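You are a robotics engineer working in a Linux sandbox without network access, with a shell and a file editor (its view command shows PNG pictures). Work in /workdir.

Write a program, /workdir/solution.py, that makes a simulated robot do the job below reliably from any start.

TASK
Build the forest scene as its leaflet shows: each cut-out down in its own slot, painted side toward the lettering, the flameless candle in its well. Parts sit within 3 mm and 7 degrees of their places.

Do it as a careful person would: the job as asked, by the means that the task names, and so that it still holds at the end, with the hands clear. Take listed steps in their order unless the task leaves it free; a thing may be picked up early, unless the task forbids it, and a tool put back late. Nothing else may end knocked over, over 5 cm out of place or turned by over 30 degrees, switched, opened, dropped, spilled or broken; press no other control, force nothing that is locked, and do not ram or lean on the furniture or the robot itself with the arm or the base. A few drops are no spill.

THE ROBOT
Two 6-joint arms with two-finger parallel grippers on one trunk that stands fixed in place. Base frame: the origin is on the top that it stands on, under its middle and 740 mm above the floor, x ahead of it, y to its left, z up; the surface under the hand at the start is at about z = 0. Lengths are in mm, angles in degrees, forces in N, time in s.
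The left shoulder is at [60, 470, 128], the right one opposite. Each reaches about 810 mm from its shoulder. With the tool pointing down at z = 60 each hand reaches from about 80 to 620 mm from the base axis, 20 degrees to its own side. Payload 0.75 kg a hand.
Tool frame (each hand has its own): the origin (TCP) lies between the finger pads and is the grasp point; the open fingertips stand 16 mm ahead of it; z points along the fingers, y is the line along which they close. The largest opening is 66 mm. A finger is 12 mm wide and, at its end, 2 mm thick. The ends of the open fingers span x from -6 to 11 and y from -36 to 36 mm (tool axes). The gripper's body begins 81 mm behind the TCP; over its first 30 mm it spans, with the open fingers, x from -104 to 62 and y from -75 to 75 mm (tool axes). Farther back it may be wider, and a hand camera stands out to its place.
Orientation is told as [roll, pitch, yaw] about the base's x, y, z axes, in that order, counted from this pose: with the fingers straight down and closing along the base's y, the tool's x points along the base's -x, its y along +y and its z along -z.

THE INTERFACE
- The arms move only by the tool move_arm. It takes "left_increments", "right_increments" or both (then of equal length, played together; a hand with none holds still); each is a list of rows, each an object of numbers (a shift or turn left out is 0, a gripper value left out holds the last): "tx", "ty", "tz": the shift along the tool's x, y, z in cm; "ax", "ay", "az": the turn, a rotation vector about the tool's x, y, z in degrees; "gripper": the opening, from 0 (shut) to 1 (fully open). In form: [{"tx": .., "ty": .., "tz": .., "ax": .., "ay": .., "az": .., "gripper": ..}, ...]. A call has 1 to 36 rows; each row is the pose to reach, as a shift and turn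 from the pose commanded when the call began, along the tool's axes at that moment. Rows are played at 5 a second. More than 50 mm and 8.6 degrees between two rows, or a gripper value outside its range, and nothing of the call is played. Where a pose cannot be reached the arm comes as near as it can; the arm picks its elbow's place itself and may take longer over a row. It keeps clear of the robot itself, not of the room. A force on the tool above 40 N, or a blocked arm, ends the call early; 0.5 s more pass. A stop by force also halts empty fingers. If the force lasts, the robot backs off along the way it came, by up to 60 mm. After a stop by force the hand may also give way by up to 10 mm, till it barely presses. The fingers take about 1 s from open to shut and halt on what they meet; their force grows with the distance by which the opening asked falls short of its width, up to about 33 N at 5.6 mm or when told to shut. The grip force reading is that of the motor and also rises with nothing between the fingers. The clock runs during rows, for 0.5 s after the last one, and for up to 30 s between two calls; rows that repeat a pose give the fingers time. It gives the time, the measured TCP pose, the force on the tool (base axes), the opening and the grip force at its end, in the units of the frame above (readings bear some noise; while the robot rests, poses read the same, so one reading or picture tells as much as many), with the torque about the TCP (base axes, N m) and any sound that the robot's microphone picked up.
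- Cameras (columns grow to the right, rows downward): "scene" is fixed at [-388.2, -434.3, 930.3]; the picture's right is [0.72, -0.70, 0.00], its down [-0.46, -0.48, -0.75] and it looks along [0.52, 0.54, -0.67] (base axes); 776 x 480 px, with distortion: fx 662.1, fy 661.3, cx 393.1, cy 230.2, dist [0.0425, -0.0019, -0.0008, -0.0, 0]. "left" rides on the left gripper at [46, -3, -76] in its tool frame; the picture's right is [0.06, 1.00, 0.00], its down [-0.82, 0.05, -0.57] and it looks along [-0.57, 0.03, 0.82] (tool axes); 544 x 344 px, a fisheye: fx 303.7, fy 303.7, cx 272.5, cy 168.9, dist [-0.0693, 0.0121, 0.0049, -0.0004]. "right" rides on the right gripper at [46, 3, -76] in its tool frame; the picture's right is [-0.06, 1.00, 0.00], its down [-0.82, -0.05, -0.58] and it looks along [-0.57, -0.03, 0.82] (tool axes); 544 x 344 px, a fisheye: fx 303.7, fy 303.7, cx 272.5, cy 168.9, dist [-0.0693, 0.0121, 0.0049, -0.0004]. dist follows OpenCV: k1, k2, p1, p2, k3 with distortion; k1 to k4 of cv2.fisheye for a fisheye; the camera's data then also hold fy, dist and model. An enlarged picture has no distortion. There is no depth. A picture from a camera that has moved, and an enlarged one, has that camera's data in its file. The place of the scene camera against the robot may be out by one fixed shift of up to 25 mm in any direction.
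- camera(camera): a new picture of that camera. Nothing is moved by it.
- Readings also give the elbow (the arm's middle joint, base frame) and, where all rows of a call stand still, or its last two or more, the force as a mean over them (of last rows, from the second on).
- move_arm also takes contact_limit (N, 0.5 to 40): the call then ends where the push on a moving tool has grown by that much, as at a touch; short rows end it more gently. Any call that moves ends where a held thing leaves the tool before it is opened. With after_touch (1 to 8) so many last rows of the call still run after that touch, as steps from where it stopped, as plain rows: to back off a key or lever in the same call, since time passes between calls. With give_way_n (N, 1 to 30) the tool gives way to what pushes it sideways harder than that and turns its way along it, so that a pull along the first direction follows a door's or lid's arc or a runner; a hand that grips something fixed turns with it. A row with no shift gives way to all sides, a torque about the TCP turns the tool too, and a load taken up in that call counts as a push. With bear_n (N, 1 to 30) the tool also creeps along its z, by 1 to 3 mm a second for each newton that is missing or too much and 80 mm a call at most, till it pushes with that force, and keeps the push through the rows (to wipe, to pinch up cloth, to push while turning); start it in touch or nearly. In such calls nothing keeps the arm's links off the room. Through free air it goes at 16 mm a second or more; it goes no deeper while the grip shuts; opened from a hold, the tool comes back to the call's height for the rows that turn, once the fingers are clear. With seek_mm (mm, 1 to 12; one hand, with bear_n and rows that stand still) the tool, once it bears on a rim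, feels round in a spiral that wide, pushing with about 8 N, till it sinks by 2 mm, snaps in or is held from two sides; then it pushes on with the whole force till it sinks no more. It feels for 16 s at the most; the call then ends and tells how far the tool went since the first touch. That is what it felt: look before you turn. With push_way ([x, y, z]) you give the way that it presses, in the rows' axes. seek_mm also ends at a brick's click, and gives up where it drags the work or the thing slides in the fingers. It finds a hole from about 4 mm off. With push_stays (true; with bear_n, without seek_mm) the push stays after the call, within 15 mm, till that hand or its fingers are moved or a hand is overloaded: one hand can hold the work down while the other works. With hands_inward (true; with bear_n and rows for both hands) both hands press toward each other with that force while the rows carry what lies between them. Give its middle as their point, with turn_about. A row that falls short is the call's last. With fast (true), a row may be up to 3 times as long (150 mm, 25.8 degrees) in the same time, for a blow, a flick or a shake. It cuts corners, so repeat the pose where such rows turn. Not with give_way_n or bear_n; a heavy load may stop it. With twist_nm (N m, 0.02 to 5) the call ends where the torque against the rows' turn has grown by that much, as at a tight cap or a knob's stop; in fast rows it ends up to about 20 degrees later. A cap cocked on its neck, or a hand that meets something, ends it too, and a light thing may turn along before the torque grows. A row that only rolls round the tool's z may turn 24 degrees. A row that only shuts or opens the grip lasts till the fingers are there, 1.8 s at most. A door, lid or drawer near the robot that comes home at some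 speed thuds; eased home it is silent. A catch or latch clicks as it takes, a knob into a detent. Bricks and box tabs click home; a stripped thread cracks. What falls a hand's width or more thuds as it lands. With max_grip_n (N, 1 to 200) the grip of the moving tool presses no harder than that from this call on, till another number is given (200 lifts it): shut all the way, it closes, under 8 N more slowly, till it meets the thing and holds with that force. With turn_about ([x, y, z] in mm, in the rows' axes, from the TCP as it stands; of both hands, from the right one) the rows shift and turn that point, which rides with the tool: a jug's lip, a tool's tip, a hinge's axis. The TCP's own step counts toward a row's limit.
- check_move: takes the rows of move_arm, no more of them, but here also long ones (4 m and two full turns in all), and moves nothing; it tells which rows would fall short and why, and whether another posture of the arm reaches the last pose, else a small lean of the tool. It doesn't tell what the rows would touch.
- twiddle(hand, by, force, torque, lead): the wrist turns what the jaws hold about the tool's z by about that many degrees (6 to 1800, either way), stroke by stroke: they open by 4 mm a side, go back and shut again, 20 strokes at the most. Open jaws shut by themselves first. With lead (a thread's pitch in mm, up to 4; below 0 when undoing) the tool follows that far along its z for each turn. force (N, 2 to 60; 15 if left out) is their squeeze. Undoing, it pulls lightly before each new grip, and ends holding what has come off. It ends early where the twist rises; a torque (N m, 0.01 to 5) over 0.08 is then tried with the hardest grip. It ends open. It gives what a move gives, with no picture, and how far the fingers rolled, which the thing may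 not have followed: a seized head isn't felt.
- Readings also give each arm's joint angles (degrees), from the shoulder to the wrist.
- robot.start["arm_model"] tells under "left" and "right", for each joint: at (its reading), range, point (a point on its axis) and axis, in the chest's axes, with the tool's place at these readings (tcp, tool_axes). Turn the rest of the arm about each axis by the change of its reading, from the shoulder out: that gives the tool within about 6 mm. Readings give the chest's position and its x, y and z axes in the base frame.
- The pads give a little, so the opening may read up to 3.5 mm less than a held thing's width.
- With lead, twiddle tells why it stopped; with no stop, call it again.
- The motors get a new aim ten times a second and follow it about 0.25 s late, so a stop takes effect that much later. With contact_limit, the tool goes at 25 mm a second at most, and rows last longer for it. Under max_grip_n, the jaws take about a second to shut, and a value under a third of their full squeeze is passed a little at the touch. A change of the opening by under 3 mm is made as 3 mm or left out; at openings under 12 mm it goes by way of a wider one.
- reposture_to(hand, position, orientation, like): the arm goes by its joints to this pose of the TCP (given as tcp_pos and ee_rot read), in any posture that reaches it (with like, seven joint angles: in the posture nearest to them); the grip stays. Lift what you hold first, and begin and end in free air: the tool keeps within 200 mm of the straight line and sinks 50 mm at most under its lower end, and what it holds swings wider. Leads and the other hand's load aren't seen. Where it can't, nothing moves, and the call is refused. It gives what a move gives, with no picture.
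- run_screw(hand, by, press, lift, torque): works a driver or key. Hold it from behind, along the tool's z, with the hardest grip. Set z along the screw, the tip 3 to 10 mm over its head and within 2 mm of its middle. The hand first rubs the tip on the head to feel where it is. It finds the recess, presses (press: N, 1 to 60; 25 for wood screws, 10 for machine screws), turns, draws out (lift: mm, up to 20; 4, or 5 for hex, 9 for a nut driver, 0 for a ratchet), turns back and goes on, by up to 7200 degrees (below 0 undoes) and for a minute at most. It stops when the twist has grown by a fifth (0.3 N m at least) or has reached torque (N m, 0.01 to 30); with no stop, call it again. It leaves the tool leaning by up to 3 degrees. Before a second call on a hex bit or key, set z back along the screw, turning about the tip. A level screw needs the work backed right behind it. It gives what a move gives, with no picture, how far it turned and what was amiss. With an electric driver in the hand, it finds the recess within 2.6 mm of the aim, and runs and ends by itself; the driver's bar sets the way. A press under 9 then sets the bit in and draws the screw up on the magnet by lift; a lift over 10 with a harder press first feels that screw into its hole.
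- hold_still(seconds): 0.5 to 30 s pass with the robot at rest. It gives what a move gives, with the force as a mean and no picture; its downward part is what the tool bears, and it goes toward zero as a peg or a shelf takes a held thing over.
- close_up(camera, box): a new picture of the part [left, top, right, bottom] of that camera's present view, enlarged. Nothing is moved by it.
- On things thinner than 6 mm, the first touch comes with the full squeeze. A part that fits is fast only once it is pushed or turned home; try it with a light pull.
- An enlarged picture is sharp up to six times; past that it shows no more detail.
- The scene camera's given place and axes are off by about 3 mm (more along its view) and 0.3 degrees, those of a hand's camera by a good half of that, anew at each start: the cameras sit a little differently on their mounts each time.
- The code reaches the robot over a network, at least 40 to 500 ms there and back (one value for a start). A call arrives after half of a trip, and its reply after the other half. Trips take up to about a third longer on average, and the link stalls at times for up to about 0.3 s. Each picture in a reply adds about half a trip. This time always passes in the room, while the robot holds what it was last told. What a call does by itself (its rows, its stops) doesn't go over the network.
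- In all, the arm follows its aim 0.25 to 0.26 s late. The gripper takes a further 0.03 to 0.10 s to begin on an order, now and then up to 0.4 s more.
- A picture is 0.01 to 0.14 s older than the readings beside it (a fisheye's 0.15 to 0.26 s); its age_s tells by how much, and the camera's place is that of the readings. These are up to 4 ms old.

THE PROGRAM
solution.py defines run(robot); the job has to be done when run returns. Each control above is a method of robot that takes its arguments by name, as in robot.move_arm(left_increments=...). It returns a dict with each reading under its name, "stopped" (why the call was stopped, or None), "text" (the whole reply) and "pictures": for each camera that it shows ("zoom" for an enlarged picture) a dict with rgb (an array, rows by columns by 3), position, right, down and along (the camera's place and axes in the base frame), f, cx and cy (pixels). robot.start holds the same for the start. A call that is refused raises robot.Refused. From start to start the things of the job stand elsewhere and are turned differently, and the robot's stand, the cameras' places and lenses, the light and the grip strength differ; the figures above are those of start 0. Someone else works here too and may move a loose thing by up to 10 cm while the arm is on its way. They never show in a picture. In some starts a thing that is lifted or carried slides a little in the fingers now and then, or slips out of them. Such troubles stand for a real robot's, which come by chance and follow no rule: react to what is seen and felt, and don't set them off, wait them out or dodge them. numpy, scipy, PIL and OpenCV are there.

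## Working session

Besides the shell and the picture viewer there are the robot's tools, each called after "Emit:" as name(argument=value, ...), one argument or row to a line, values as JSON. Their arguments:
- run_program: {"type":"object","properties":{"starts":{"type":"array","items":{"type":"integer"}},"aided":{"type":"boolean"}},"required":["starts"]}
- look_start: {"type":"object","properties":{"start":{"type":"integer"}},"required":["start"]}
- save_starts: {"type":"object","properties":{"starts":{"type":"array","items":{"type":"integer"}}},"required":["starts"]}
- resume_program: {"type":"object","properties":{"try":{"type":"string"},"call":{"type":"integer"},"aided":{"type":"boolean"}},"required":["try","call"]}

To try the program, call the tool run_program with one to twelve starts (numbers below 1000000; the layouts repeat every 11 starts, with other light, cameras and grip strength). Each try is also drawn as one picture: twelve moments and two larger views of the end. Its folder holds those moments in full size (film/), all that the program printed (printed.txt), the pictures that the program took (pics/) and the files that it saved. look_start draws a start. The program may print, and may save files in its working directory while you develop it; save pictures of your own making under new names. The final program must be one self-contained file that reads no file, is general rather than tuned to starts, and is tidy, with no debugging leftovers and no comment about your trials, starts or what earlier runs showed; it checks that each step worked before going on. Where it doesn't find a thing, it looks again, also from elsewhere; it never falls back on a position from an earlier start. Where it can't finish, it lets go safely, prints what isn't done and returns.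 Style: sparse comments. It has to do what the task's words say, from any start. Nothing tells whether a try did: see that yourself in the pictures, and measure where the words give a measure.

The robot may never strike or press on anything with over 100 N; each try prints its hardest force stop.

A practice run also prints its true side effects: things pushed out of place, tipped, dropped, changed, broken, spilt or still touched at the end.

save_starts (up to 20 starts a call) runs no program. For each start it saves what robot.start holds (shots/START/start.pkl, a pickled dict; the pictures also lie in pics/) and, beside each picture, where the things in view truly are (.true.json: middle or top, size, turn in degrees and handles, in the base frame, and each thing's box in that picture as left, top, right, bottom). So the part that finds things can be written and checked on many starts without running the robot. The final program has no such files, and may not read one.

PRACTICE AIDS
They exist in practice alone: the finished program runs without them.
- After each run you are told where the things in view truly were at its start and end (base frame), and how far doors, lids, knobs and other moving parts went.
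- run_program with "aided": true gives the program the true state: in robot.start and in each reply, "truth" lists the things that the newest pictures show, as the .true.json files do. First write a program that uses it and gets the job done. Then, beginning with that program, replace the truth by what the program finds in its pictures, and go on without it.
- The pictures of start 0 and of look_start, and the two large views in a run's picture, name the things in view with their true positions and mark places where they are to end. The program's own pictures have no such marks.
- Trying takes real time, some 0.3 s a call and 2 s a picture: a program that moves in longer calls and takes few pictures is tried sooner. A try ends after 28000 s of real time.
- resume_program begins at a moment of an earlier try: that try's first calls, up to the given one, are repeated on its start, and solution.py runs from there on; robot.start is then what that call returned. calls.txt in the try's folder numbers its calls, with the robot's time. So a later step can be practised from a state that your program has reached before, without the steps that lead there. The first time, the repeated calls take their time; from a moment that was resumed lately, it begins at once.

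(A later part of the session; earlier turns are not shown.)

View /tmp/m0.png

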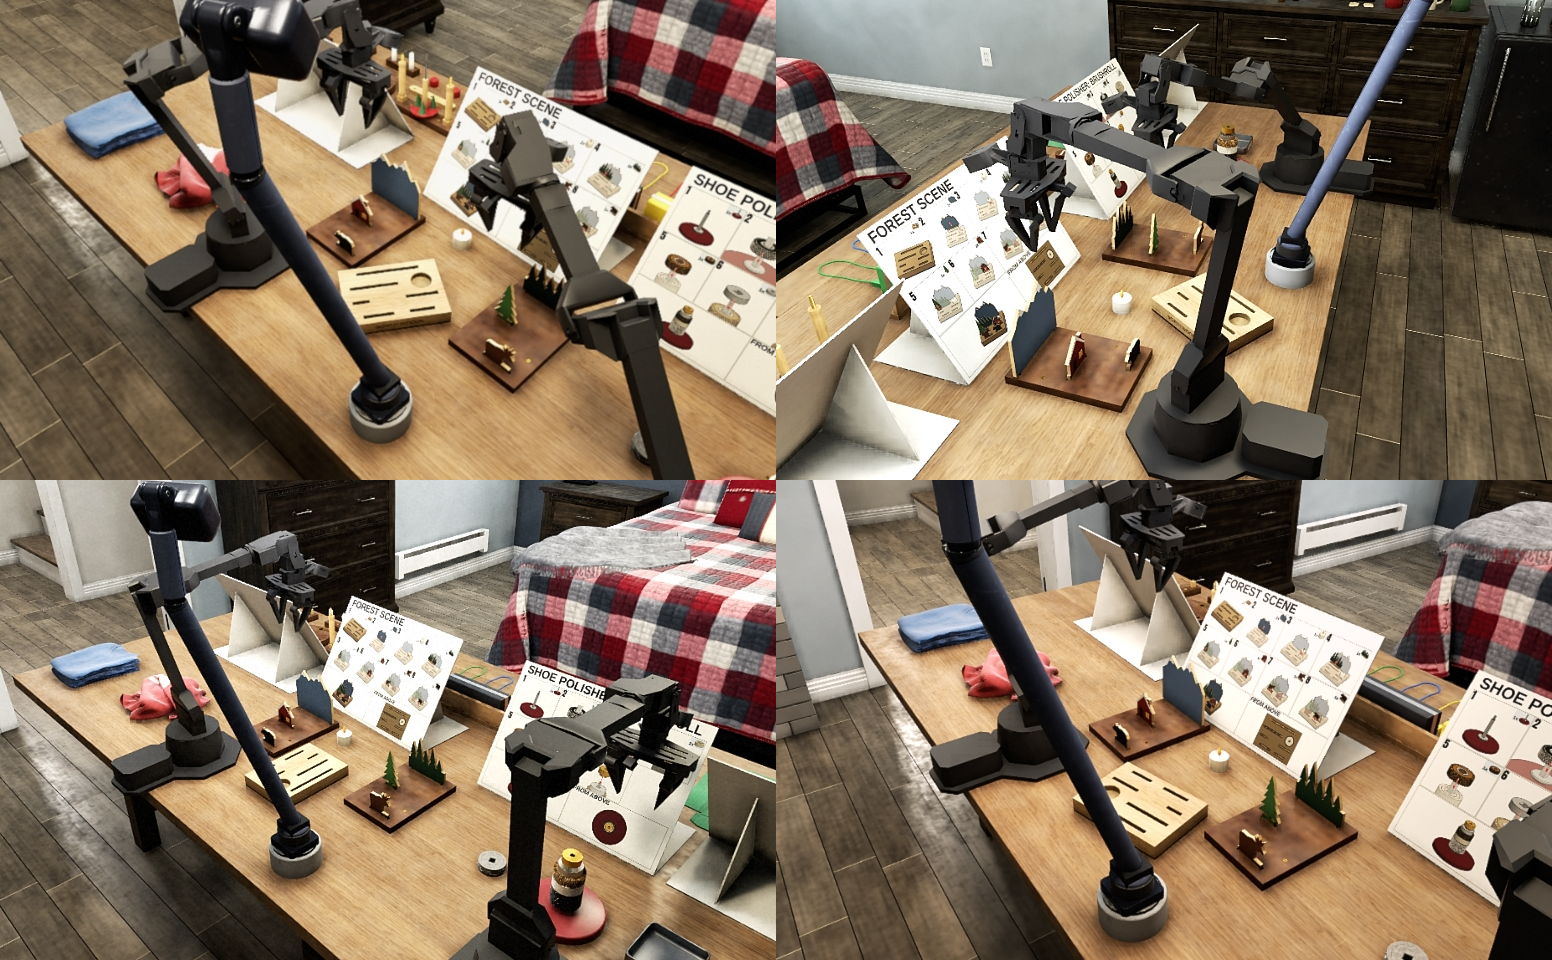

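View /tmp/m1.png

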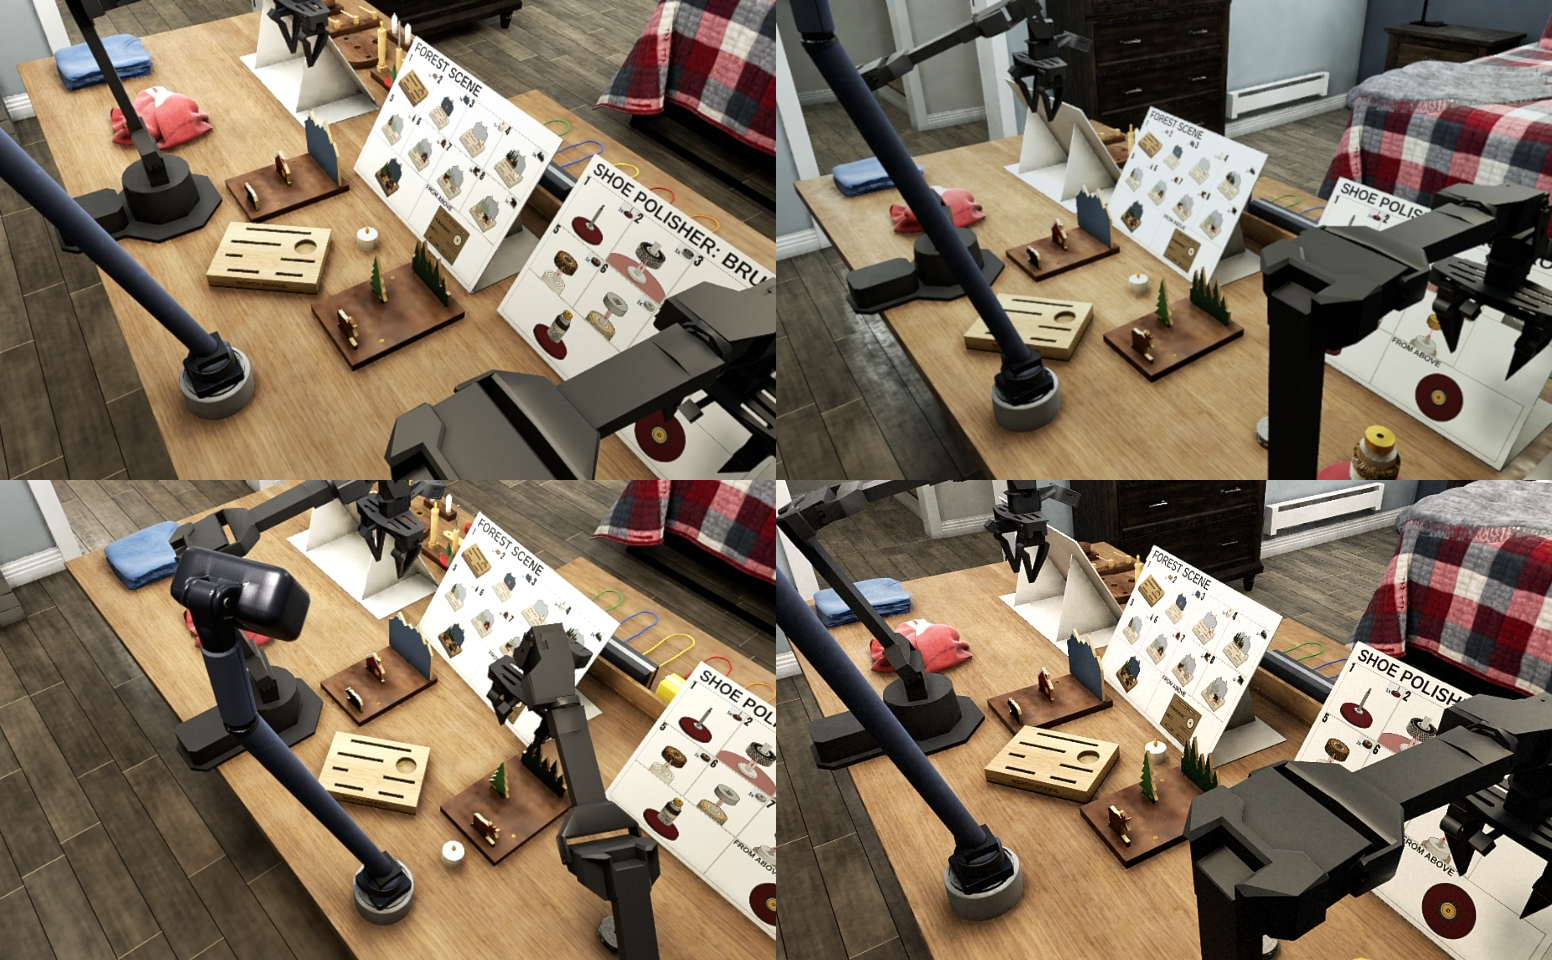

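View /tmp/m2.png

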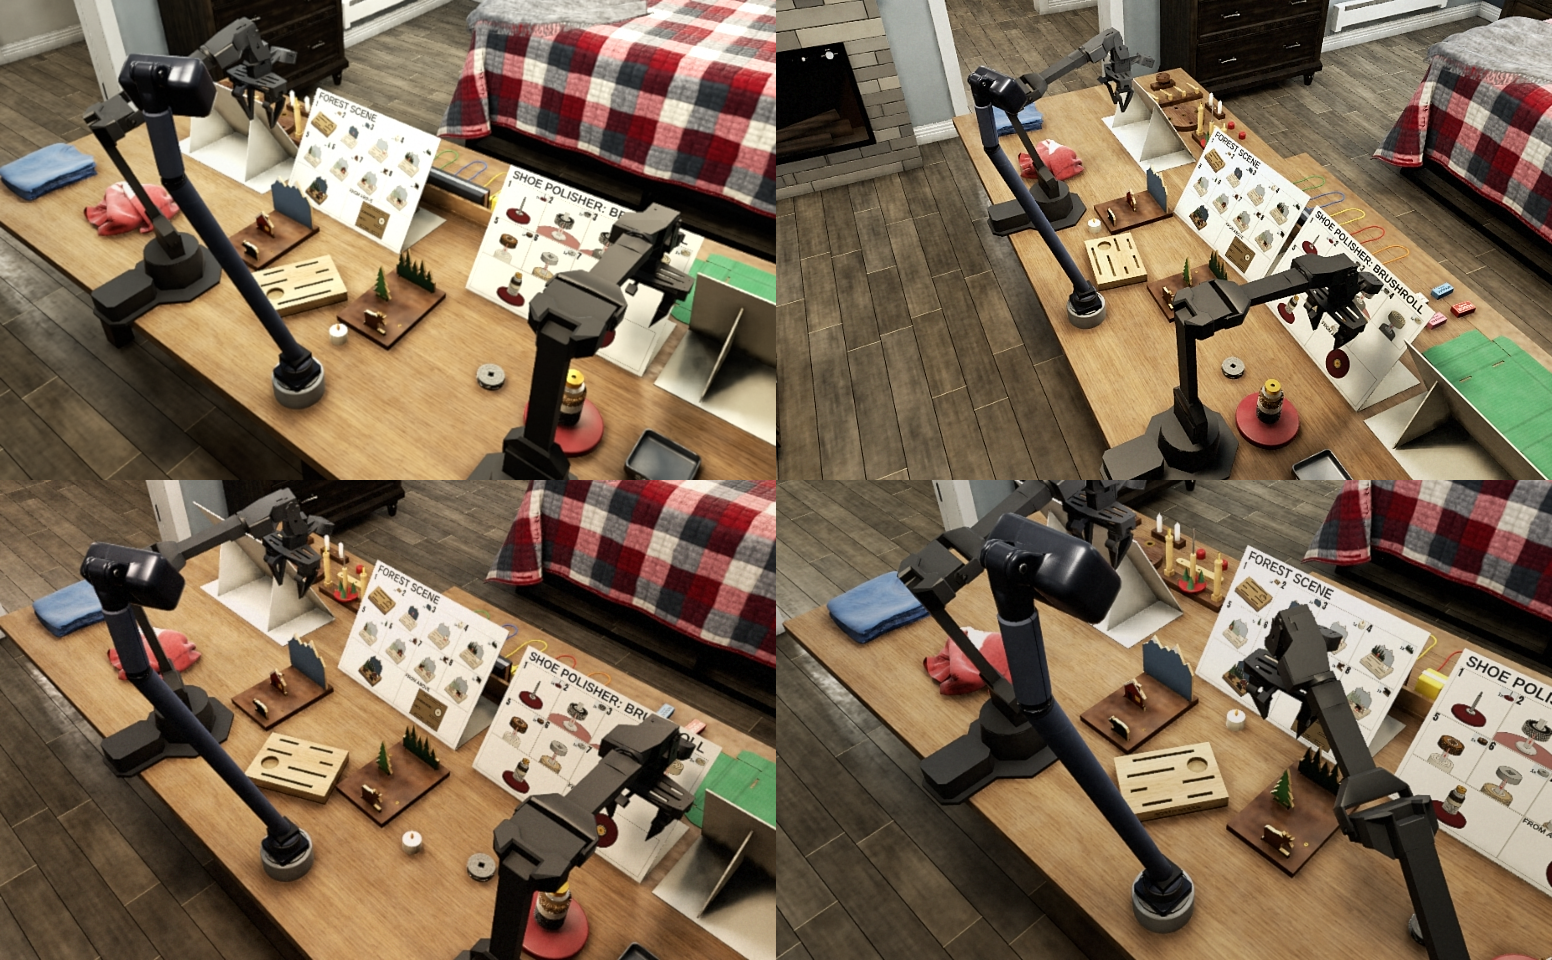

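```bash
cd /workdir; python3 -c "
import json,pickle
for s in range(20):
    th={}
    for c in ['scene','left','right']:
        t=json.load(open(f'shots/{s}/pics/000_{c}.true.json'))
        for x in t['things']: th[x['name']]=x
    st=pickle.load(open(f'shots/{s}/start.pkl','rb'))
    print('---',s, st['left_tcp_pos'],st['left_ee_rot'],st['right_tcp_pos'],st['right_ee_rot'],st['pictures']['scene']['position'],st['pictures']['scene']['f'],st['pictures']['scene']['rgb'].shape,st['pictures']['left']['f'],st['pictures']['left']['rgb'].shape,st['chest position'], st['arm_model']['left']['point'][1])
    for n in ['slotted scene base','flameless candle','mountain cut-out','forest cut-out','forest scene leaflet']:
        x=th.get(n)
        if x: print('      ',n,x.get('centre'),x.get('yaw'), [ (k,v) for k,v in x.items() if k not in ('name','centre','yaw','size','box','foot_top_z','tilt')])
    print('      ',[n for n in th if 'cut-out' not in n and 'ring' not in n])
"
```

```text
--- 0 [279.8, 361.4, 285.5] [0.3, 0.3, 0.0] [290.3, 2.4, 218.8] [-0.8, 0.4, 0.1] [-388.2 -434.3  930.3] 662.1 (480, 776, 3) 303.7 (344, 544, 3) [0.2, -0.1, 127.8] [60.0, 470.0, 0.0]
       slotted scene base [186.0, 163.0, 15.0] -34.0 []
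       flameless candle [399.0, 178.0, 23.0] -154.0 []
       mountain cut-out [375.0, 350.0, 77.0] -90.0 []
       forest cut-out [375.0, -50.0, 58.0] -90.0 []
       forest scene leaflet [548.0, 133.0, 133.0] -92.0 []
       ['slotted scene base', 'flameless candle', 'forest scene leaflet', 'frayed buff', 'brushroll leaflet']
--- 1 [354.5, 373.7, 247.7] [0.2, 0.5, -0.1] [290.0, 0.4, 218.1] [-0.9, 0.4, 0.0] [-140.1 1172.1  789.8] 662.1 (480, 776, 3) 303.7 (344, 544, 3) [0.1, -0.2, 128.2] [60.0, 470.0, 0.0]
       slotted scene base [115.0, 198.0, 15.0] 147.0 []
       flameless candle [287.0, 220.0, 23.0] 167.0 []
       mountain cut-out [375.0, 400.0, 77.0] -90.0 []
       forest cut-out [375.0, 0.0, 58.0] -90.0 []
       forest scene leaflet [541.0, 288.0, 133.0] -91.0 []
       ['slotted scene base', 'flameless candle', 'forest scene leaflet', 'frayed buff', 'brushroll leaflet', 'carousel post']
--- 2 [345.7, 439.9, 279.4] [0.2, 0.4, -0.1] [395.5, -471.0, 204.4] [-0.1, 0.6, 0.0] [-556.5 -830.6  889.3] 662.1 (480, 776, 3) 303.7 (344, 544, 3) [0.0, -0.0, 128.0] [60.0, 470.0, 0.0]
       slotted scene base [169.0, 214.0, 15.0] -179.0 []
       flameless candle [356.0, 262.0, 23.0] 31.0 []
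       mountain cut-out [375.0, 400.0, 77.0] -90.0 []
       forest cut-out [375.0, 0.0, 58.0] -90.0 []
       ['slotted scene base', 'flameless candle', 'brass thumb nut', 'clamping flange', 'buff', 'brushroll stand', 'brushroll leaflet']
--- 3 [302.3, 411.8, 328.5] [0.2, 0.4, 0.0] [395.0, -471.3, 203.8] [-0.1, 0.7, 0.0] [-346.9 -592.2  758.2] 662.1 (480, 776, 3) 303.7 (344, 544, 3) [0.0, -0.0, 128.0] [60.0, 470.0, 0.0]
       slotted scene base [130.0, 184.0, 15.0] 105.0 []
       flameless candle [329.0, 216.0, 23.0] 168.0 []
       mountain cut-out [375.0, 400.0, 77.0] -90.0 []
       forest cut-out [375.0, 0.0, 58.0] -90.0 []
       ['slotted scene base', 'flameless candle', 'brass thumb nut', 'clamping flange', 'buff', 'brushroll stand', 'brushroll leaflet']
--- 4 [371.9, 444.2, 261.8] [0.2, 0.4, -0.1] [395.5, -471.1, 203.8] [-0.1, 0.7, 0.1] [ -97.3 -635.8  830.8] 662.1 (480, 776, 3) 303.7 (344, 544, 3) [0.0, 0.0, 128.0] [60.0, 470.0, 0.0]
       slotted scene base [177.0, 212.0, 15.0] -38.0 []
       flameless candle [347.0, 166.0, 23.0] -108.0 []
       mountain cut-out [375.0, 400.0, 77.0] -90.0 []
       forest cut-out [375.0, 0.0, 58.0] -90.0 []
       ['slotted scene base', 'flameless candle', 'brass thumb nut', 'clamping flange', 'buff', 'brushroll stand', 'brushroll leaflet']
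--- 5 [266.9, 387.3, 341.9] [0.2, 0.4, 0.1] [395.3, -471.1, 203.9] [-0.1, 0.6, 0.1] [-291.9 -715.   687.1] 627.4 (480, 776, 3) 303.7 (344, 544, 3) [0.0, 0.2, 127.8] [60.0, 470.0, 0.0]
       slotted scene base [98.0, 176.0, 15.0] -50.0 []
       flameless candle [336.0, 173.0, 23.0] -159.0 []
       mountain cut-out [375.0, 400.0, 77.0] -90.0 []
       forest cut-out [375.0, 0.0, 58.0] -90.0 []
       ['slotted scene base', 'flameless candle', 'brass thumb nut', 'clamping flange', 'buff', 'brushroll stand', 'brushroll leaflet']
--- 6 [319.9, 398.6, 312.7] [0.2, 0.4, 0.0] [290.1, 6.2, 217.1] [-0.9, 0.5, 0.1] [-299.3 -420.  1047.4] 662.1 (480, 776, 3) 303.7 (344, 544, 3) [-0.1, -0.0, 128.3] [60.0, 470.0, 0.0]
       slotted scene base [136.0, 209.0, 15.0] -50.0 []
       flameless candle [139.0, -16.0, 23.0] 10.0 []
       mountain cut-out [375.0, 400.0, 77.0] -90.0 []
       forest cut-out [375.0, 0.0, 58.0] -90.0 []
       forest scene leaflet [536.0, 268.0, 133.0] -97.0 []
       ['slotted scene base', 'flameless candle', 'forest scene leaflet', 'frayed buff', 'brushroll leaflet']
--- 7 [272.4, 403.1, 295.6] [0.0, 0.3, 0.0] [395.3, -471.1, 203.7] [-0.2, 0.7, 0.1] [-162.2 -690.6  721.4] 660.9 (480, 776, 3) 303.7 (344, 544, 3) [0.1, 0.1, 128.1] [60.0, 470.0, 0.0]
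       slotted scene base [204.0, 203.0, 15.0] -53.0 []
       flameless candle [369.0, 129.0, 23.0] 76.0 []
       mountain cut-out [375.0, 400.0, 77.0] -90.0 []
       forest cut-out [375.0, 0.0, 58.0] -90.0 []
       ['slotted scene base', 'flameless candle', 'brass thumb nut', 'clamping flange', 'buff', 'brushroll stand', 'brushroll leaflet']
--- 8 [317.1, 403.4, 337.0] [0.2, 0.5, 0.0] [395.1, -471.1, 203.8] [-0.1, 0.7, 0.1] [-553.8 -672.1 1042.4] 662.1 (480, 776, 3) 303.7 (344, 544, 3) [0.1, -0.1, 128.0] [60.0, 470.0, 0.0]
       slotted scene base [199.0, 203.0, 15.0] 150.0 []
       flameless candle [147.0, 31.0, 23.0] 138.0 []
       mountain cut-out [375.0, 400.0, 77.0] -90.0 []
       forest cut-out [375.0, 0.0, 58.0] -90.0 []
       ['slotted scene base', 'flameless candle', 'brass thumb nut', 'clamping flange', 'buff', 'brushroll stand', 'brushroll leaflet']
--- 9 [309.9, 474.1, 327.1] [-0.1, 0.5, -0.1] [395.8, -469.7, 204.6] [-0.1, 0.5, 0.0] [ -331.4 -1183.3  1297.6] 662.1 (480, 776, 3) 303.7 (344, 544, 3) [-0.1, 0.0, 128.1] [60.0, 470.0, 0.0]
       slotted scene base [145.0, 150.0, 15.0] 81.0 []
       flameless candle [150.0, 326.0, 23.0] 110.0 []
       mountain cut-out [375.0, 350.0, 77.0] -90.0 []
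       forest cut-out [375.0, -50.0, 58.0] -90.0 []
       ['slotted scene base', 'flameless candle', 'brass thumb nut', 'clamping flange', 'buff', 'brushroll leaflet', 'brushroll stand']
--- 10 [345.6, 383.0, 307.6] [0.2, 0.5, -0.1] [395.3, -468.8, 203.8] [0.1, 0.7, 0.3] [-401.  -698.8 1105.2] 662.1 (480, 776, 3) 303.7 (344, 544, 3) [0.1, -0.0, 128.0] [60.0, 470.0, 0.0]
       slotted scene base [160.0, 173.0, 15.0] 117.0 []
       flameless candle [198.0, -148.0, 23.0] -75.0 []
       mountain cut-out [375.0, 400.0, 77.0] -90.0 []
       forest cut-out [375.0, 0.0, 58.0] -90.0 []
       ['slotted scene base', 'flameless candle', 'brass thumb nut', 'clamping flange', 'buff', 'brushroll stand', 'brushroll leaflet']
--- 11 [298.8, 445.4, 333.8] [0.1, 0.4, 0.0] [290.0, 4.1, 218.8] [-0.7, 0.4, 0.1] [-373.4 -377.9  983.4] 662.1 (480, 776, 3) 303.7 (344, 544, 3) [0.0, -0.0, 128.0] [60.0, 470.0, 0.0]
       slotted scene base [186.0, 163.0, 15.0] -34.0 []
       flameless candle [399.0, 178.0, 23.0] -154.0 []
       mountain cut-out [375.0, 350.0, 77.0] -90.0 []
       forest cut-out [375.0, -50.0, 58.0] -90.0 []
       forest scene leaflet [548.0, 133.0, 133.0] -92.0 []
       ['slotted scene base', 'flameless candle', 'forest scene leaflet', 'frayed buff', 'red ski school t-shirt', 'carousel leaflet']
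--- 12 [270.4, 319.9, 315.4] [0.3, 0.4, 0.0] [395.4, -469.3, 203.6] [0.1, 0.7, 0.0] [-325.4 -695.4 1201.7] 662.1 (480, 776, 3) 303.7 (344, 544, 3) [0.1, -0.1, 128.0] [60.0, 470.0, 0.0]
       slotted scene base [115.0, 198.0, 15.0] 147.0 []
       flameless candle [287.0, 220.0, 23.0] 167.0 []
       mountain cut-out [375.0, 400.0, 77.0] -90.0 []
       forest cut-out [375.0, 0.0, 58.0] -90.0 []
       ['slotted scene base', 'flameless candle', 'brass thumb nut', 'clamping flange', 'buff', 'brushroll stand', 'brushroll leaflet']
--- 13 [300.0, 378.3, 270.6] [0.2, 0.4, -0.1] [395.4, -468.8, 204.4] [0.1, 0.5, 0.0] [-322.6 -488.5  847.6] 662.1 (480, 776, 3) 303.7 (344, 544, 3) [0.0, -0.1, 127.9] [60.0, 470.0, 0.0]
       slotted scene base [169.0, 214.0, 15.0] -179.0 []
       flameless candle [356.0, 262.0, 23.0] 31.0 []
       mountain cut-out [375.0, 400.0, 77.0] -90.0 []
       forest cut-out [375.0, 0.0, 58.0] -90.0 []
       ['slotted scene base', 'flameless candle', 'brass thumb nut', 'clamping flange', 'buff', 'brushroll stand', 'brushroll leaflet']
--- 14 [344.2, 476.0, 258.0] [0.1, 0.4, 0.1] [395.2, -469.0, 203.7] [0.1, 0.7, 0.0] [-422.2 -978.4  842.7] 662.1 (480, 776, 3) 303.7 (344, 544, 3) [-0.1, 0.0, 128.0] [60.0, 470.0, 0.0]
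       slotted scene base [130.0, 184.0, 15.0] 105.0 []
       flameless candle [329.0, 216.0, 23.0] 168.0 []
       mountain cut-out [375.0, 400.0, 77.0] -90.0 []
       forest cut-out [375.0, 0.0, 58.0] -90.0 []
       ['slotted scene base', 'flameless candle', 'brass thumb nut', 'clamping flange', 'buff', 'brushroll stand', 'brushroll leaflet']
--- 15 [302.3, 365.6, 247.0] [0.3, 0.4, 0.0] [395.6, -471.1, 203.8] [-0.1, 0.7, 0.1] [-177.5 -722.   683. ] 662.1 (480, 776, 3) 303.7 (344, 544, 3) [-0.1, -0.1, 127.9] [60.0, 470.0, 0.0]
       slotted scene base [177.0, 212.0, 15.0] -38.0 []
       flameless candle [347.0, 166.0, 23.0] -108.0 []
       mountain cut-out [375.0, 400.0, 77.0] -90.0 []
       forest cut-out [375.0, 0.0, 58.0] -90.0 []
       ['slotted scene base', 'flameless candle', 'brass thumb nut', 'clamping flange', 'buff', 'brushroll stand', 'brushroll leaflet']
--- 16 [299.4, 398.8, 350.0] [0.2, 0.5, 0.1] [395.4, -469.1, 204.0] [0.1, 0.6, 0.0] [-407.1 -540.5  780.9] 662.1 (480, 776, 3) 303.7 (344, 544, 3) [0.1, 0.0, 127.8] [60.0, 470.0, 0.0]
       slotted scene base [98.0, 176.0, 15.0] -50.0 []
       flameless candle [336.0, 173.0, 23.0] -159.0 []
       mountain cut-out [375.0, 400.0, 77.0] -90.0 []
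       forest cut-out [375.0, 0.0, 58.0] -90.0 []
       ['slotted scene base', 'flameless candle', 'brass thumb nut', 'clamping flange', 'buff', 'brushroll stand', 'brushroll leaflet']
--- 17 [277.7, 391.0, 308.6] [0.2, 0.4, 0.0] [395.3, -469.0, 204.3] [0.1, 0.6, 0.0] [-369.4 -615.1 1208. ] 662.1 (480, 776, 3) 303.7 (344, 544, 3) [-0.0, 0.0, 127.9] [60.0, 470.0, 0.0]
       slotted scene base [136.0, 209.0, 15.0] -50.0 []
       flameless candle [139.0, -16.0, 23.0] 10.0 []
       mountain cut-out [375.0, 400.0, 77.0] -90.0 []
       forest cut-out [375.0, 0.0, 58.0] -90.0 []
       ['slotted scene base', 'flameless candle', 'brass thumb nut', 'clamping flange', 'buff', 'brushroll stand', 'brushroll leaflet']
--- 18 [380.8, 411.1, 252.7] [0.0, 0.5, 0.0] [395.3, -471.0, 203.7] [-0.2, 0.7, 0.1] [-424.4 -932.5  835.2] 662.1 (480, 776, 3) 303.7 (344, 544, 3) [-0.2, 0.0, 127.9] [60.0, 470.0, 0.0]
       slotted scene base [204.0, 203.0, 15.0] -53.0 []
       flameless candle [369.0, 129.0, 23.0] 76.0 []
       mountain cut-out [375.0, 400.0, 77.0] -90.0 []
       forest cut-out [375.0, 0.0, 58.0] -90.0 []
       ['slotted scene base', 'flameless candle', 'brass thumb nut', 'clamping flange', 'buff', 'brushroll stand', 'brushroll leaflet']
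--- 19 [366.5, 456.2, 284.9] [0.2, 0.5, -0.2] [290.0, 5.3, 218.8] [-0.7, 0.5, 0.1] [-128.  -149.7  841.2] 641.0 (480, 776, 3) 303.7 (344, 544, 3) [0.1, 0.0, 128.1] [60.0, 470.0, 0.0]
       slotted scene base [199.0, 203.0, 15.0] 150.0 []
       flameless candle [147.0, 31.0, 23.0] 138.0 []
       mountain cut-out [375.0, 400.0, 77.0] -90.0 []
       forest cut-out [375.0, 0.0, 58.0] -90.0 []
       forest scene leaflet [551.0, 312.0, 133.0] -92.0 []
       ['slotted scene base', 'flameless candle', 'forest scene leaflet', 'frayed buff', 'brushroll leaflet', 'carousel leaflet', 'turntable spindle']
```

```bash
mkdir -p /workdir/dev; cd /workdir; cat > dev/common.py <<'EOF'
import numpy as np, pickle, cv2, time
from scipy.spatial.transform import Rotation as Rot
R0=np.diag([-1.,1.,-1.])
def rot_of(rpy): return Rot.from_euler('xyz',rpy,degrees=True).as_matrix()@R0
def pose(r,h): return np.array(r[h+'_tcp_pos'],float), rot_of(r[h+'_ee_rot'])
class Rec:
    def __init__(s,robot):
        s.r=robot; s.last=dict(robot.start); s.log=[('start',{},robot.start)]; s.Refused=robot.Refused
    def __getattr__(s,n):
        f=getattr(s.r,n)
        def g(**k):
            o=f(**k); s.log.append((n,k,o))
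            if 'left_tcp_pos' in o or 'right_tcp_pos' in o: s.last.update(o)
            return o
        return g
    def save(s): pickle.dump(s.log,open('log.pkl','wb'))
def rows_to(p0,Ra,p1,Rb,grip=None,step=40,astep=8):
    d=Ra.T@(np.array(p1)-p0); w=Rot.from_matrix(Ra.T@Rb).as_rotvec(degrees=True)
    n=int(max(1,np.ceil(np.linalg.norm(d)/step),np.ceil(np.linalg.norm(w)/astep)))
    rows=[]
    for i in range(1,n+1):
        t=i/n
        r=dict(tx=d[0]*t/10,ty=d[1]*t/10,tz=d[2]*t/10,ax=w[0]*t,ay=w[1]*t,az=w[2]*t)
        if grip is not None: r['gripper']=grip
        rows.append({k:float(v) for k,v in r.items()})
    return rows
def goto(R,h,p,rpy,grip=None,**k):
    p0,Ra=pose(R.last,h)
    rows=rows_to(p0,Ra,p,rot_of(rpy),grip)
    rows+= [rows[-1]]
    o=R.move_arm(**{h+'_increments':rows},**k)
    print(h,p,rpy,'->',o[h+'_tcp_pos'],o[h+'_ee_rot'],o[h+'_joint angles'],o['stopped'],o['time_s'])
    return o
EOF
cat dev/common.py > solution.py; cat >> solution.py <<'EOF'
def run(robot):
    R=Rec(robot)
    try:
        o=R.close_up(camera='scene',box=[340,30,570,290]); print(o['text']); print({k:v for k,v in o['pictures']['zoom'].items() if k!='rgb'},o['pictures']['zoom']['rgb'].shape)
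        o=R.close_up(camera='scene',box=[190,200,350,300]); print(o['pictures']['zoom']['rgb'].shape)
        o=goto(R,'left',[250,270,300],[0,-35,0]); print(o['text']); print(o.keys(), o['pictures'].keys())
        o=R.camera(camera='left'); print(o['text'], o.keys())
        for b in ([100,0,272,120],[272,0,444,120],[150,60,400,220]):
            o=R.close_up(camera='left',box=b); print({k:v for k,v in o['pictures']['zoom'].items() if k!='rgb'},o['pictures']['zoom']['rgb'].shape)
        o=goto(R,'left',[250,270,300],[0,0,0])
        o=goto(R,'left',[170,212,200],[0,20,0])
        o=goto(R,'left',[170,212,140],[0,20,0])
        o=R.close_up(camera='left',box=[140,0,400,170])
    finally:
        R.save()
EOF
```

```text
(no output)
```

Emit:
run_program(
  starts=[4],
  aided=true,
)

```text
start 4: the program ran to its end; ended at 10 s after 11 calls; force stops 0; side effects: none; picture: runs/002_start4/film.png
truly, at the start (base frame, mm): slotted scene base middle [177.0, 212.0, 15.0], turned -38.0 degrees; mountain cut-out middle [375.0, 400.0, 77.0], turned -90.0 degrees; forest cut-out middle [375.0, 0.0, 58.0], turned -90.0 degrees; fir cut-out middle [290.0, 30.0, 59.0], turned -90.0 degrees; cabin cut-out middle [290.0, 415.0, 45.0], turned -90.0 degrees; moose cut-out middle [205.0, -22.0, 41.0], turned -90.0 degrees; bear cut-out middle [205.0, 372.0, 30.0], turned -90.0 degrees; flameless candle middle [347.0, 166.0, 23.0], turned -108.0 degrees; brass thumb nut middle [250.0, -441.0, 124.0], turned -69.0 degrees; clamping flange middle [250.0, -441.0, 109.0], turned -90.0 degrees; tan bristle ring middle [250.0, -440.0, 94.0], turned -90.0 degrees; buff middle [250.0, -440.0, 76.0], turned -90.0 degrees; black bristle ring middle [250.0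, -441.0, 58.0], turned -90.0 degrees; black bristle ring middle [250.0, -441.0, 40.0], turned -90.0 degrees; brushroll stand middle [250.0, -441.0, 65.0], turned -90.0 degrees; brushroll leaflet middle [544.0, -300.0, 133.0], turned -90.0 degrees
truly, at the end (base frame, mm): slotted scene base middle [177.0, 212.0, 15.0], turned -38.0 degrees; mountain cut-out middle [375.0, 400.0, 77.0], turned -90.0 degrees; forest cut-out middle [375.0, 0.0, 58.0], turned -90.0 degrees; fir cut-out middle [290.0, 30.0, 59.0], turned -90.0 degrees; cabin cut-out middle [290.0, 415.0, 45.0], turned -90.0 degrees; moose cut-out middle [205.0, -22.0, 41.0], turned -90.0 degrees; bear cut-out middle [205.0, 372.0, 30.0], turned -90.0 degrees; flameless candle middle [347.0, 166.0, 23.0], turned -108.0 degrees; brass thumb nut middle [250.0, -441.0, 124.0], turned -69.0 degrees; clamping flange middle [250.0, -441.0, 109.0], turned -90.0 degrees; tan bristle ring middle [250.0, -440.0, 94.0], turned -90.0 degrees; buff middle [250.0, -440.0, 76.0], turned -90.0 degrees; black bristle ring middle [250.0, -441.0, 58.0], turned -90.0 degrees; black bristle ring middle [250.0, -441.0, 40.0], turned -90.0 degrees; brushroll stand middle [250.0, -441.0, 65.0], turned -90.0 degrees; brushroll leaflet middle [544.0, -300.0, 133.0], turned -90.0 degrees
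'cy': 369.9, 'age_s': 0.039} (481, 776, 3)
(481, 776, 3)
left [250, 270, 300] [0, -35, 0] -> [249.1, 267.6, 303.6] [-0.8, -35.5, 0.3] [69.9, -27.1, 0.0, 108.6, -32.9, 85.0, 68.9] None 2.7
time_s: 2.7
left_tcp_pos: [249.1, 267.6, 303.6]
left_ee_rot: [-0.8, -35.5, 0.3]
left_ft_force: [2.7, -0.4, 3.7]
left_moment: [-0.34, -0.04, -0.28]
left_width: 66.0
left_grip_force: 0.0
left_joint angles: [69.9, -27.1, 0.0, 108.6, -32.9, 85.0, 68.9]
left_elbow: [30.9, 549.1, 422.0]
right_tcp_pos: [395.5, -471.2, 203.8]
right_ee_rot: [-0.2, 0.7, 0.1]
right_ft_force: [6.4, -1.1, 5.8]
right_moment: [0.05, 0.44, 0.02]
right_width: 66.0
right_grip_force: 0.1
right_joint angles: [-0.1, -3.9, 0.0, 99.2, -0.2, 85.4, -0.2]
right_elbow: [99.0, -470.0, 431.1]
left joints allow a turn about the tool's z of: [240.0, -100.0]
chest position: [0.0, 0.0, 128.0]
chest axes: [[1.0, 0.0, 0.0], [0.0, 1.0, 0.0], [0.0, 0.0, 1.0]]
dict_keys(['stopped', 'text', 'time_s', 'left_tcp_pos', 'left_ee_rot', 'left_ft_force', 'left_moment', 'left_width', 'left_grip_force', 'left_joint angles', 'left_elbow', 'right_tcp_pos', 'right_ee_rot', 'right_ft_force', 'right_moment', 'right_width', 'right_grip_force', 'right_joint angles', 'right_elbow', "left joints allow a turn about the tool's z of", 'chest position', 'chest axes', 'truth', 'pictures']) dict_keys([])
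taken dict_keys(['stopped', 'text', 'taken', 'truth', 'pictures'])
{'position': array([166.3, 264.7, 339.2]), 'right': array([-0.047 ,  0.9978, -0.0474]), 'down': array([0.3312, 0.0603, 0.9416]), 'along': array([ 0.9424,  0.0286, -0.3333]), 'f': 700.0, 'cx': 545.0, 'cy': 595.7, 'age_s': 0.215} (544, 544, 3)
{'position': array([166.3, 264.7, 339.2]), 'right': array([-0.047 ,  0.9978, -0.0474]), 'down': array([0.3312, 0.0603, 0.9416]), 'along': array([ 0.9424,  0.0286, -0.3333]), 'f': 702.5, 'cx': 1.0, 'cy': 596.2, 'age_s': 0.208} (544, 544, 3)
{'position': array([166.3, 264.7, 339.2]), 'right': array([-0.047 ,  0.9978, -0.0474]), 'down': array([0.3312, 0.0603, 0.9416]), 'along': array([ 0.9424,  0.0286, -0.3333]), 'f': 578.9, 'cx': 265.5, 'cy': 337.5, 'age_s': 0.2} (544, 544, 3)
left [250, 270, 300] [0, 0, 0] -> [249.9, 272.3, 296.5] [0.7, -0.3, 0.3] [46.7, -14.6, 0.0, 92.5, -0.7, 102.4, 46.8] None 6.0
left [170, 212, 200] [0, 20, 0] -> [172.2, 215.1, 204.4] [0.1, 19.6, -0.1] [54.9, -8.4, 0.0, 106.3, 16.0, 93.7, 54.1] None 7.8
left [170, 212, 140] [0, 20, 0] -> [168.0, 208.7, 140.9] [0.2, 20.2, 0.3] [55.9, -4.8, 0.0, 115.0, 16.8, 81.9, 51.9] None 9.1
```

```bash
cd /workdir; ls -R runs/002_start4; cat runs/002_start4/calls.txt; head -c 2000 runs/002_start4/printed.txt
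```

```text
runs/002_start4:
calls.txt
film
film.png
log.pkl
pics
printed.txt
solution.py

runs/002_start4/film:
00_0s.png
01_0s.png
02_0s.png
03_6s.png
04_6s.png
05_6s.png
06_6s.png
07_6s.png
08_6s.png
09_10s.png
10_10s.png
11_10s.png

runs/002_start4/pics:
000_left.json
000_left.png
000_right.json
000_right.png
000_scene.json
000_scene.png
001_zoom.json
001_zoom.png
002_zoom.json
002_zoom.png
004_left.json
004_left.png
005_zoom.json
005_zoom.png
006_zoom.json
006_zoom.png
007_zoom.json
007_zoom.png
012_zoom.json
012_zoom.png
1 0.1 s close_up
2 0.5 s close_up
3 2.7 s move_arm
4 2.9 s camera
5 3.3 s close_up
6 3.7 s close_up
7 4.0 s close_up
8 6.0 s move_arm
9 7.8 s move_arm
10 9.1 s move_arm
11 9.3 s close_up
1.85 times; it has an f, cx and cy of its own
{'position': array([ -97.3, -635.8,  830.8]), 'right': array([ 0.8553, -0.5181,  0.    ]), 'down': array([-0.3419, -0.5644, -0.7514]), 'along': array([ 0.3893,  0.6427, -0.6599]), 'f': 1228.1, 'cx': 273.5, 'cy': 369.9, 'age_s': 0.039} (481, 776, 3)
(481, 776, 3)
left [250, 270, 300] [0, -35, 0] -> [249.1, 267.6, 303.6] [-0.8, -35.5, 0.3] [69.9, -27.1, 0.0, 108.6, -32.9, 85.0, 68.9] None 2.7
time_s: 2.7
left_tcp_pos: [249.1, 267.6, 303.6]
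left_ee_rot: [-0.8, -35.5, 0.3]
left_ft_force: [2.7, -0.4, 3.7]
left_moment: [-0.34, -0.04, -0.28]
left_width: 66.0
left_grip_force: 0.0
left_joint angles: [69.9, -27.1, 0.0, 108.6, -32.9, 85.0, 68.9]
left_elbow: [30.9, 549.1, 422.0]
right_tcp_pos: [395.5, -471.2, 203.8]
right_ee_rot: [-0.2, 0.7, 0.1]
right_ft_force: [6.4, -1.1, 5.8]
right_moment: [0.05, 0.44, 0.02]
right_width: 66.0
right_grip_force: 0.1
right_joint angles: [-0.1, -3.9, 0.0, 99.2, -0.2, 85.4, -0.2]
right_elbow: [99.0, -470.0, 431.1]
left joints allow a turn about the tool's z of: [240.0, -100.0]
chest position: [0.0, 0.0, 128.0]
chest axes: [[1.0, 0.0, 0.0], [0.0, 1.0, 0.0], [0.0, 0.0, 1.0]]
dict_keys(['stopped', 'text', 'time_s', 'left_tcp_pos', 'left_ee_rot', 'left_ft_force', 'left_moment', 'left_width', 'left_grip_force', 'left_joint angles', 'left_elbow', 'right_tcp_pos', 'right_ee_rot', 'right_ft_force', 'right_moment', 'right_width', 'right_grip_force', 'right_joint angles', 'right_elbow', "left joints allow a turn about the tool's z of", 'chest position', 'chest axes', 'truth', 'pictures']) dict_keys([])
taken dict_keys(['stopped', 'text', 'taken', 'truth', 'pictures'])
{'position': array([166.3, 264.7, 339.2]), 'right': array([-0.047 ,  0.9978, -0.0474]), 'down': array([0.3312, 0.0603, 0.9416]), 'along': array([ 0.9424,  0.0286, -0.3333]), 'f': 700.0, 'cx': 545.0, 'cy': 595.7, 'age_s': 0.215} (544, 544, 3)
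{'position': array([166.3, 264.7, 339.2]), 'right': array([-0.047 ,  0.9978, -0.0474]), 'down': array([0.33
```

View /workdir/runs/002_start4/film.png

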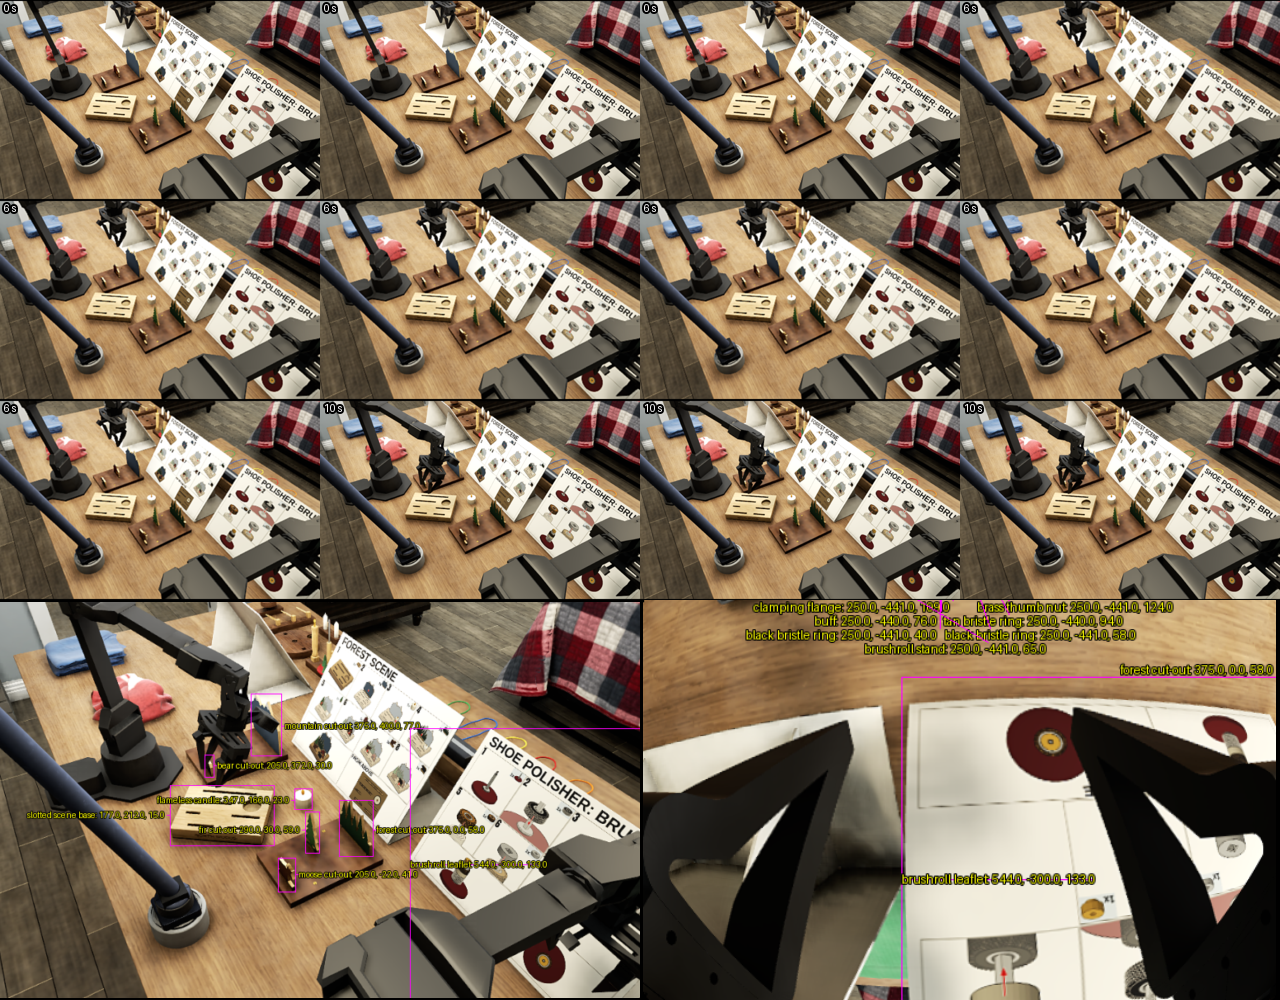

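```bash
cd /workdir/runs/002_start4/pics; python3 -c "
from PIL import Image
import numpy as np
L=lambda n:np.array(Image.open(n).convert('RGB'))
a=[L(f'{n}_zoom.png')[::-1,::-1] for n in ['005','006','007','012']]
Image.fromarray(np.vstack([np.hstack(a[:2]),np.hstack(a[2:])])).save('/tmp/a.png')
a=[L(f'{n}_zoom.png') for n in ['001','002']]
Image.fromarray(np.hstack(a)).save('/tmp/b.png')
"
```

```text
(no output)
```

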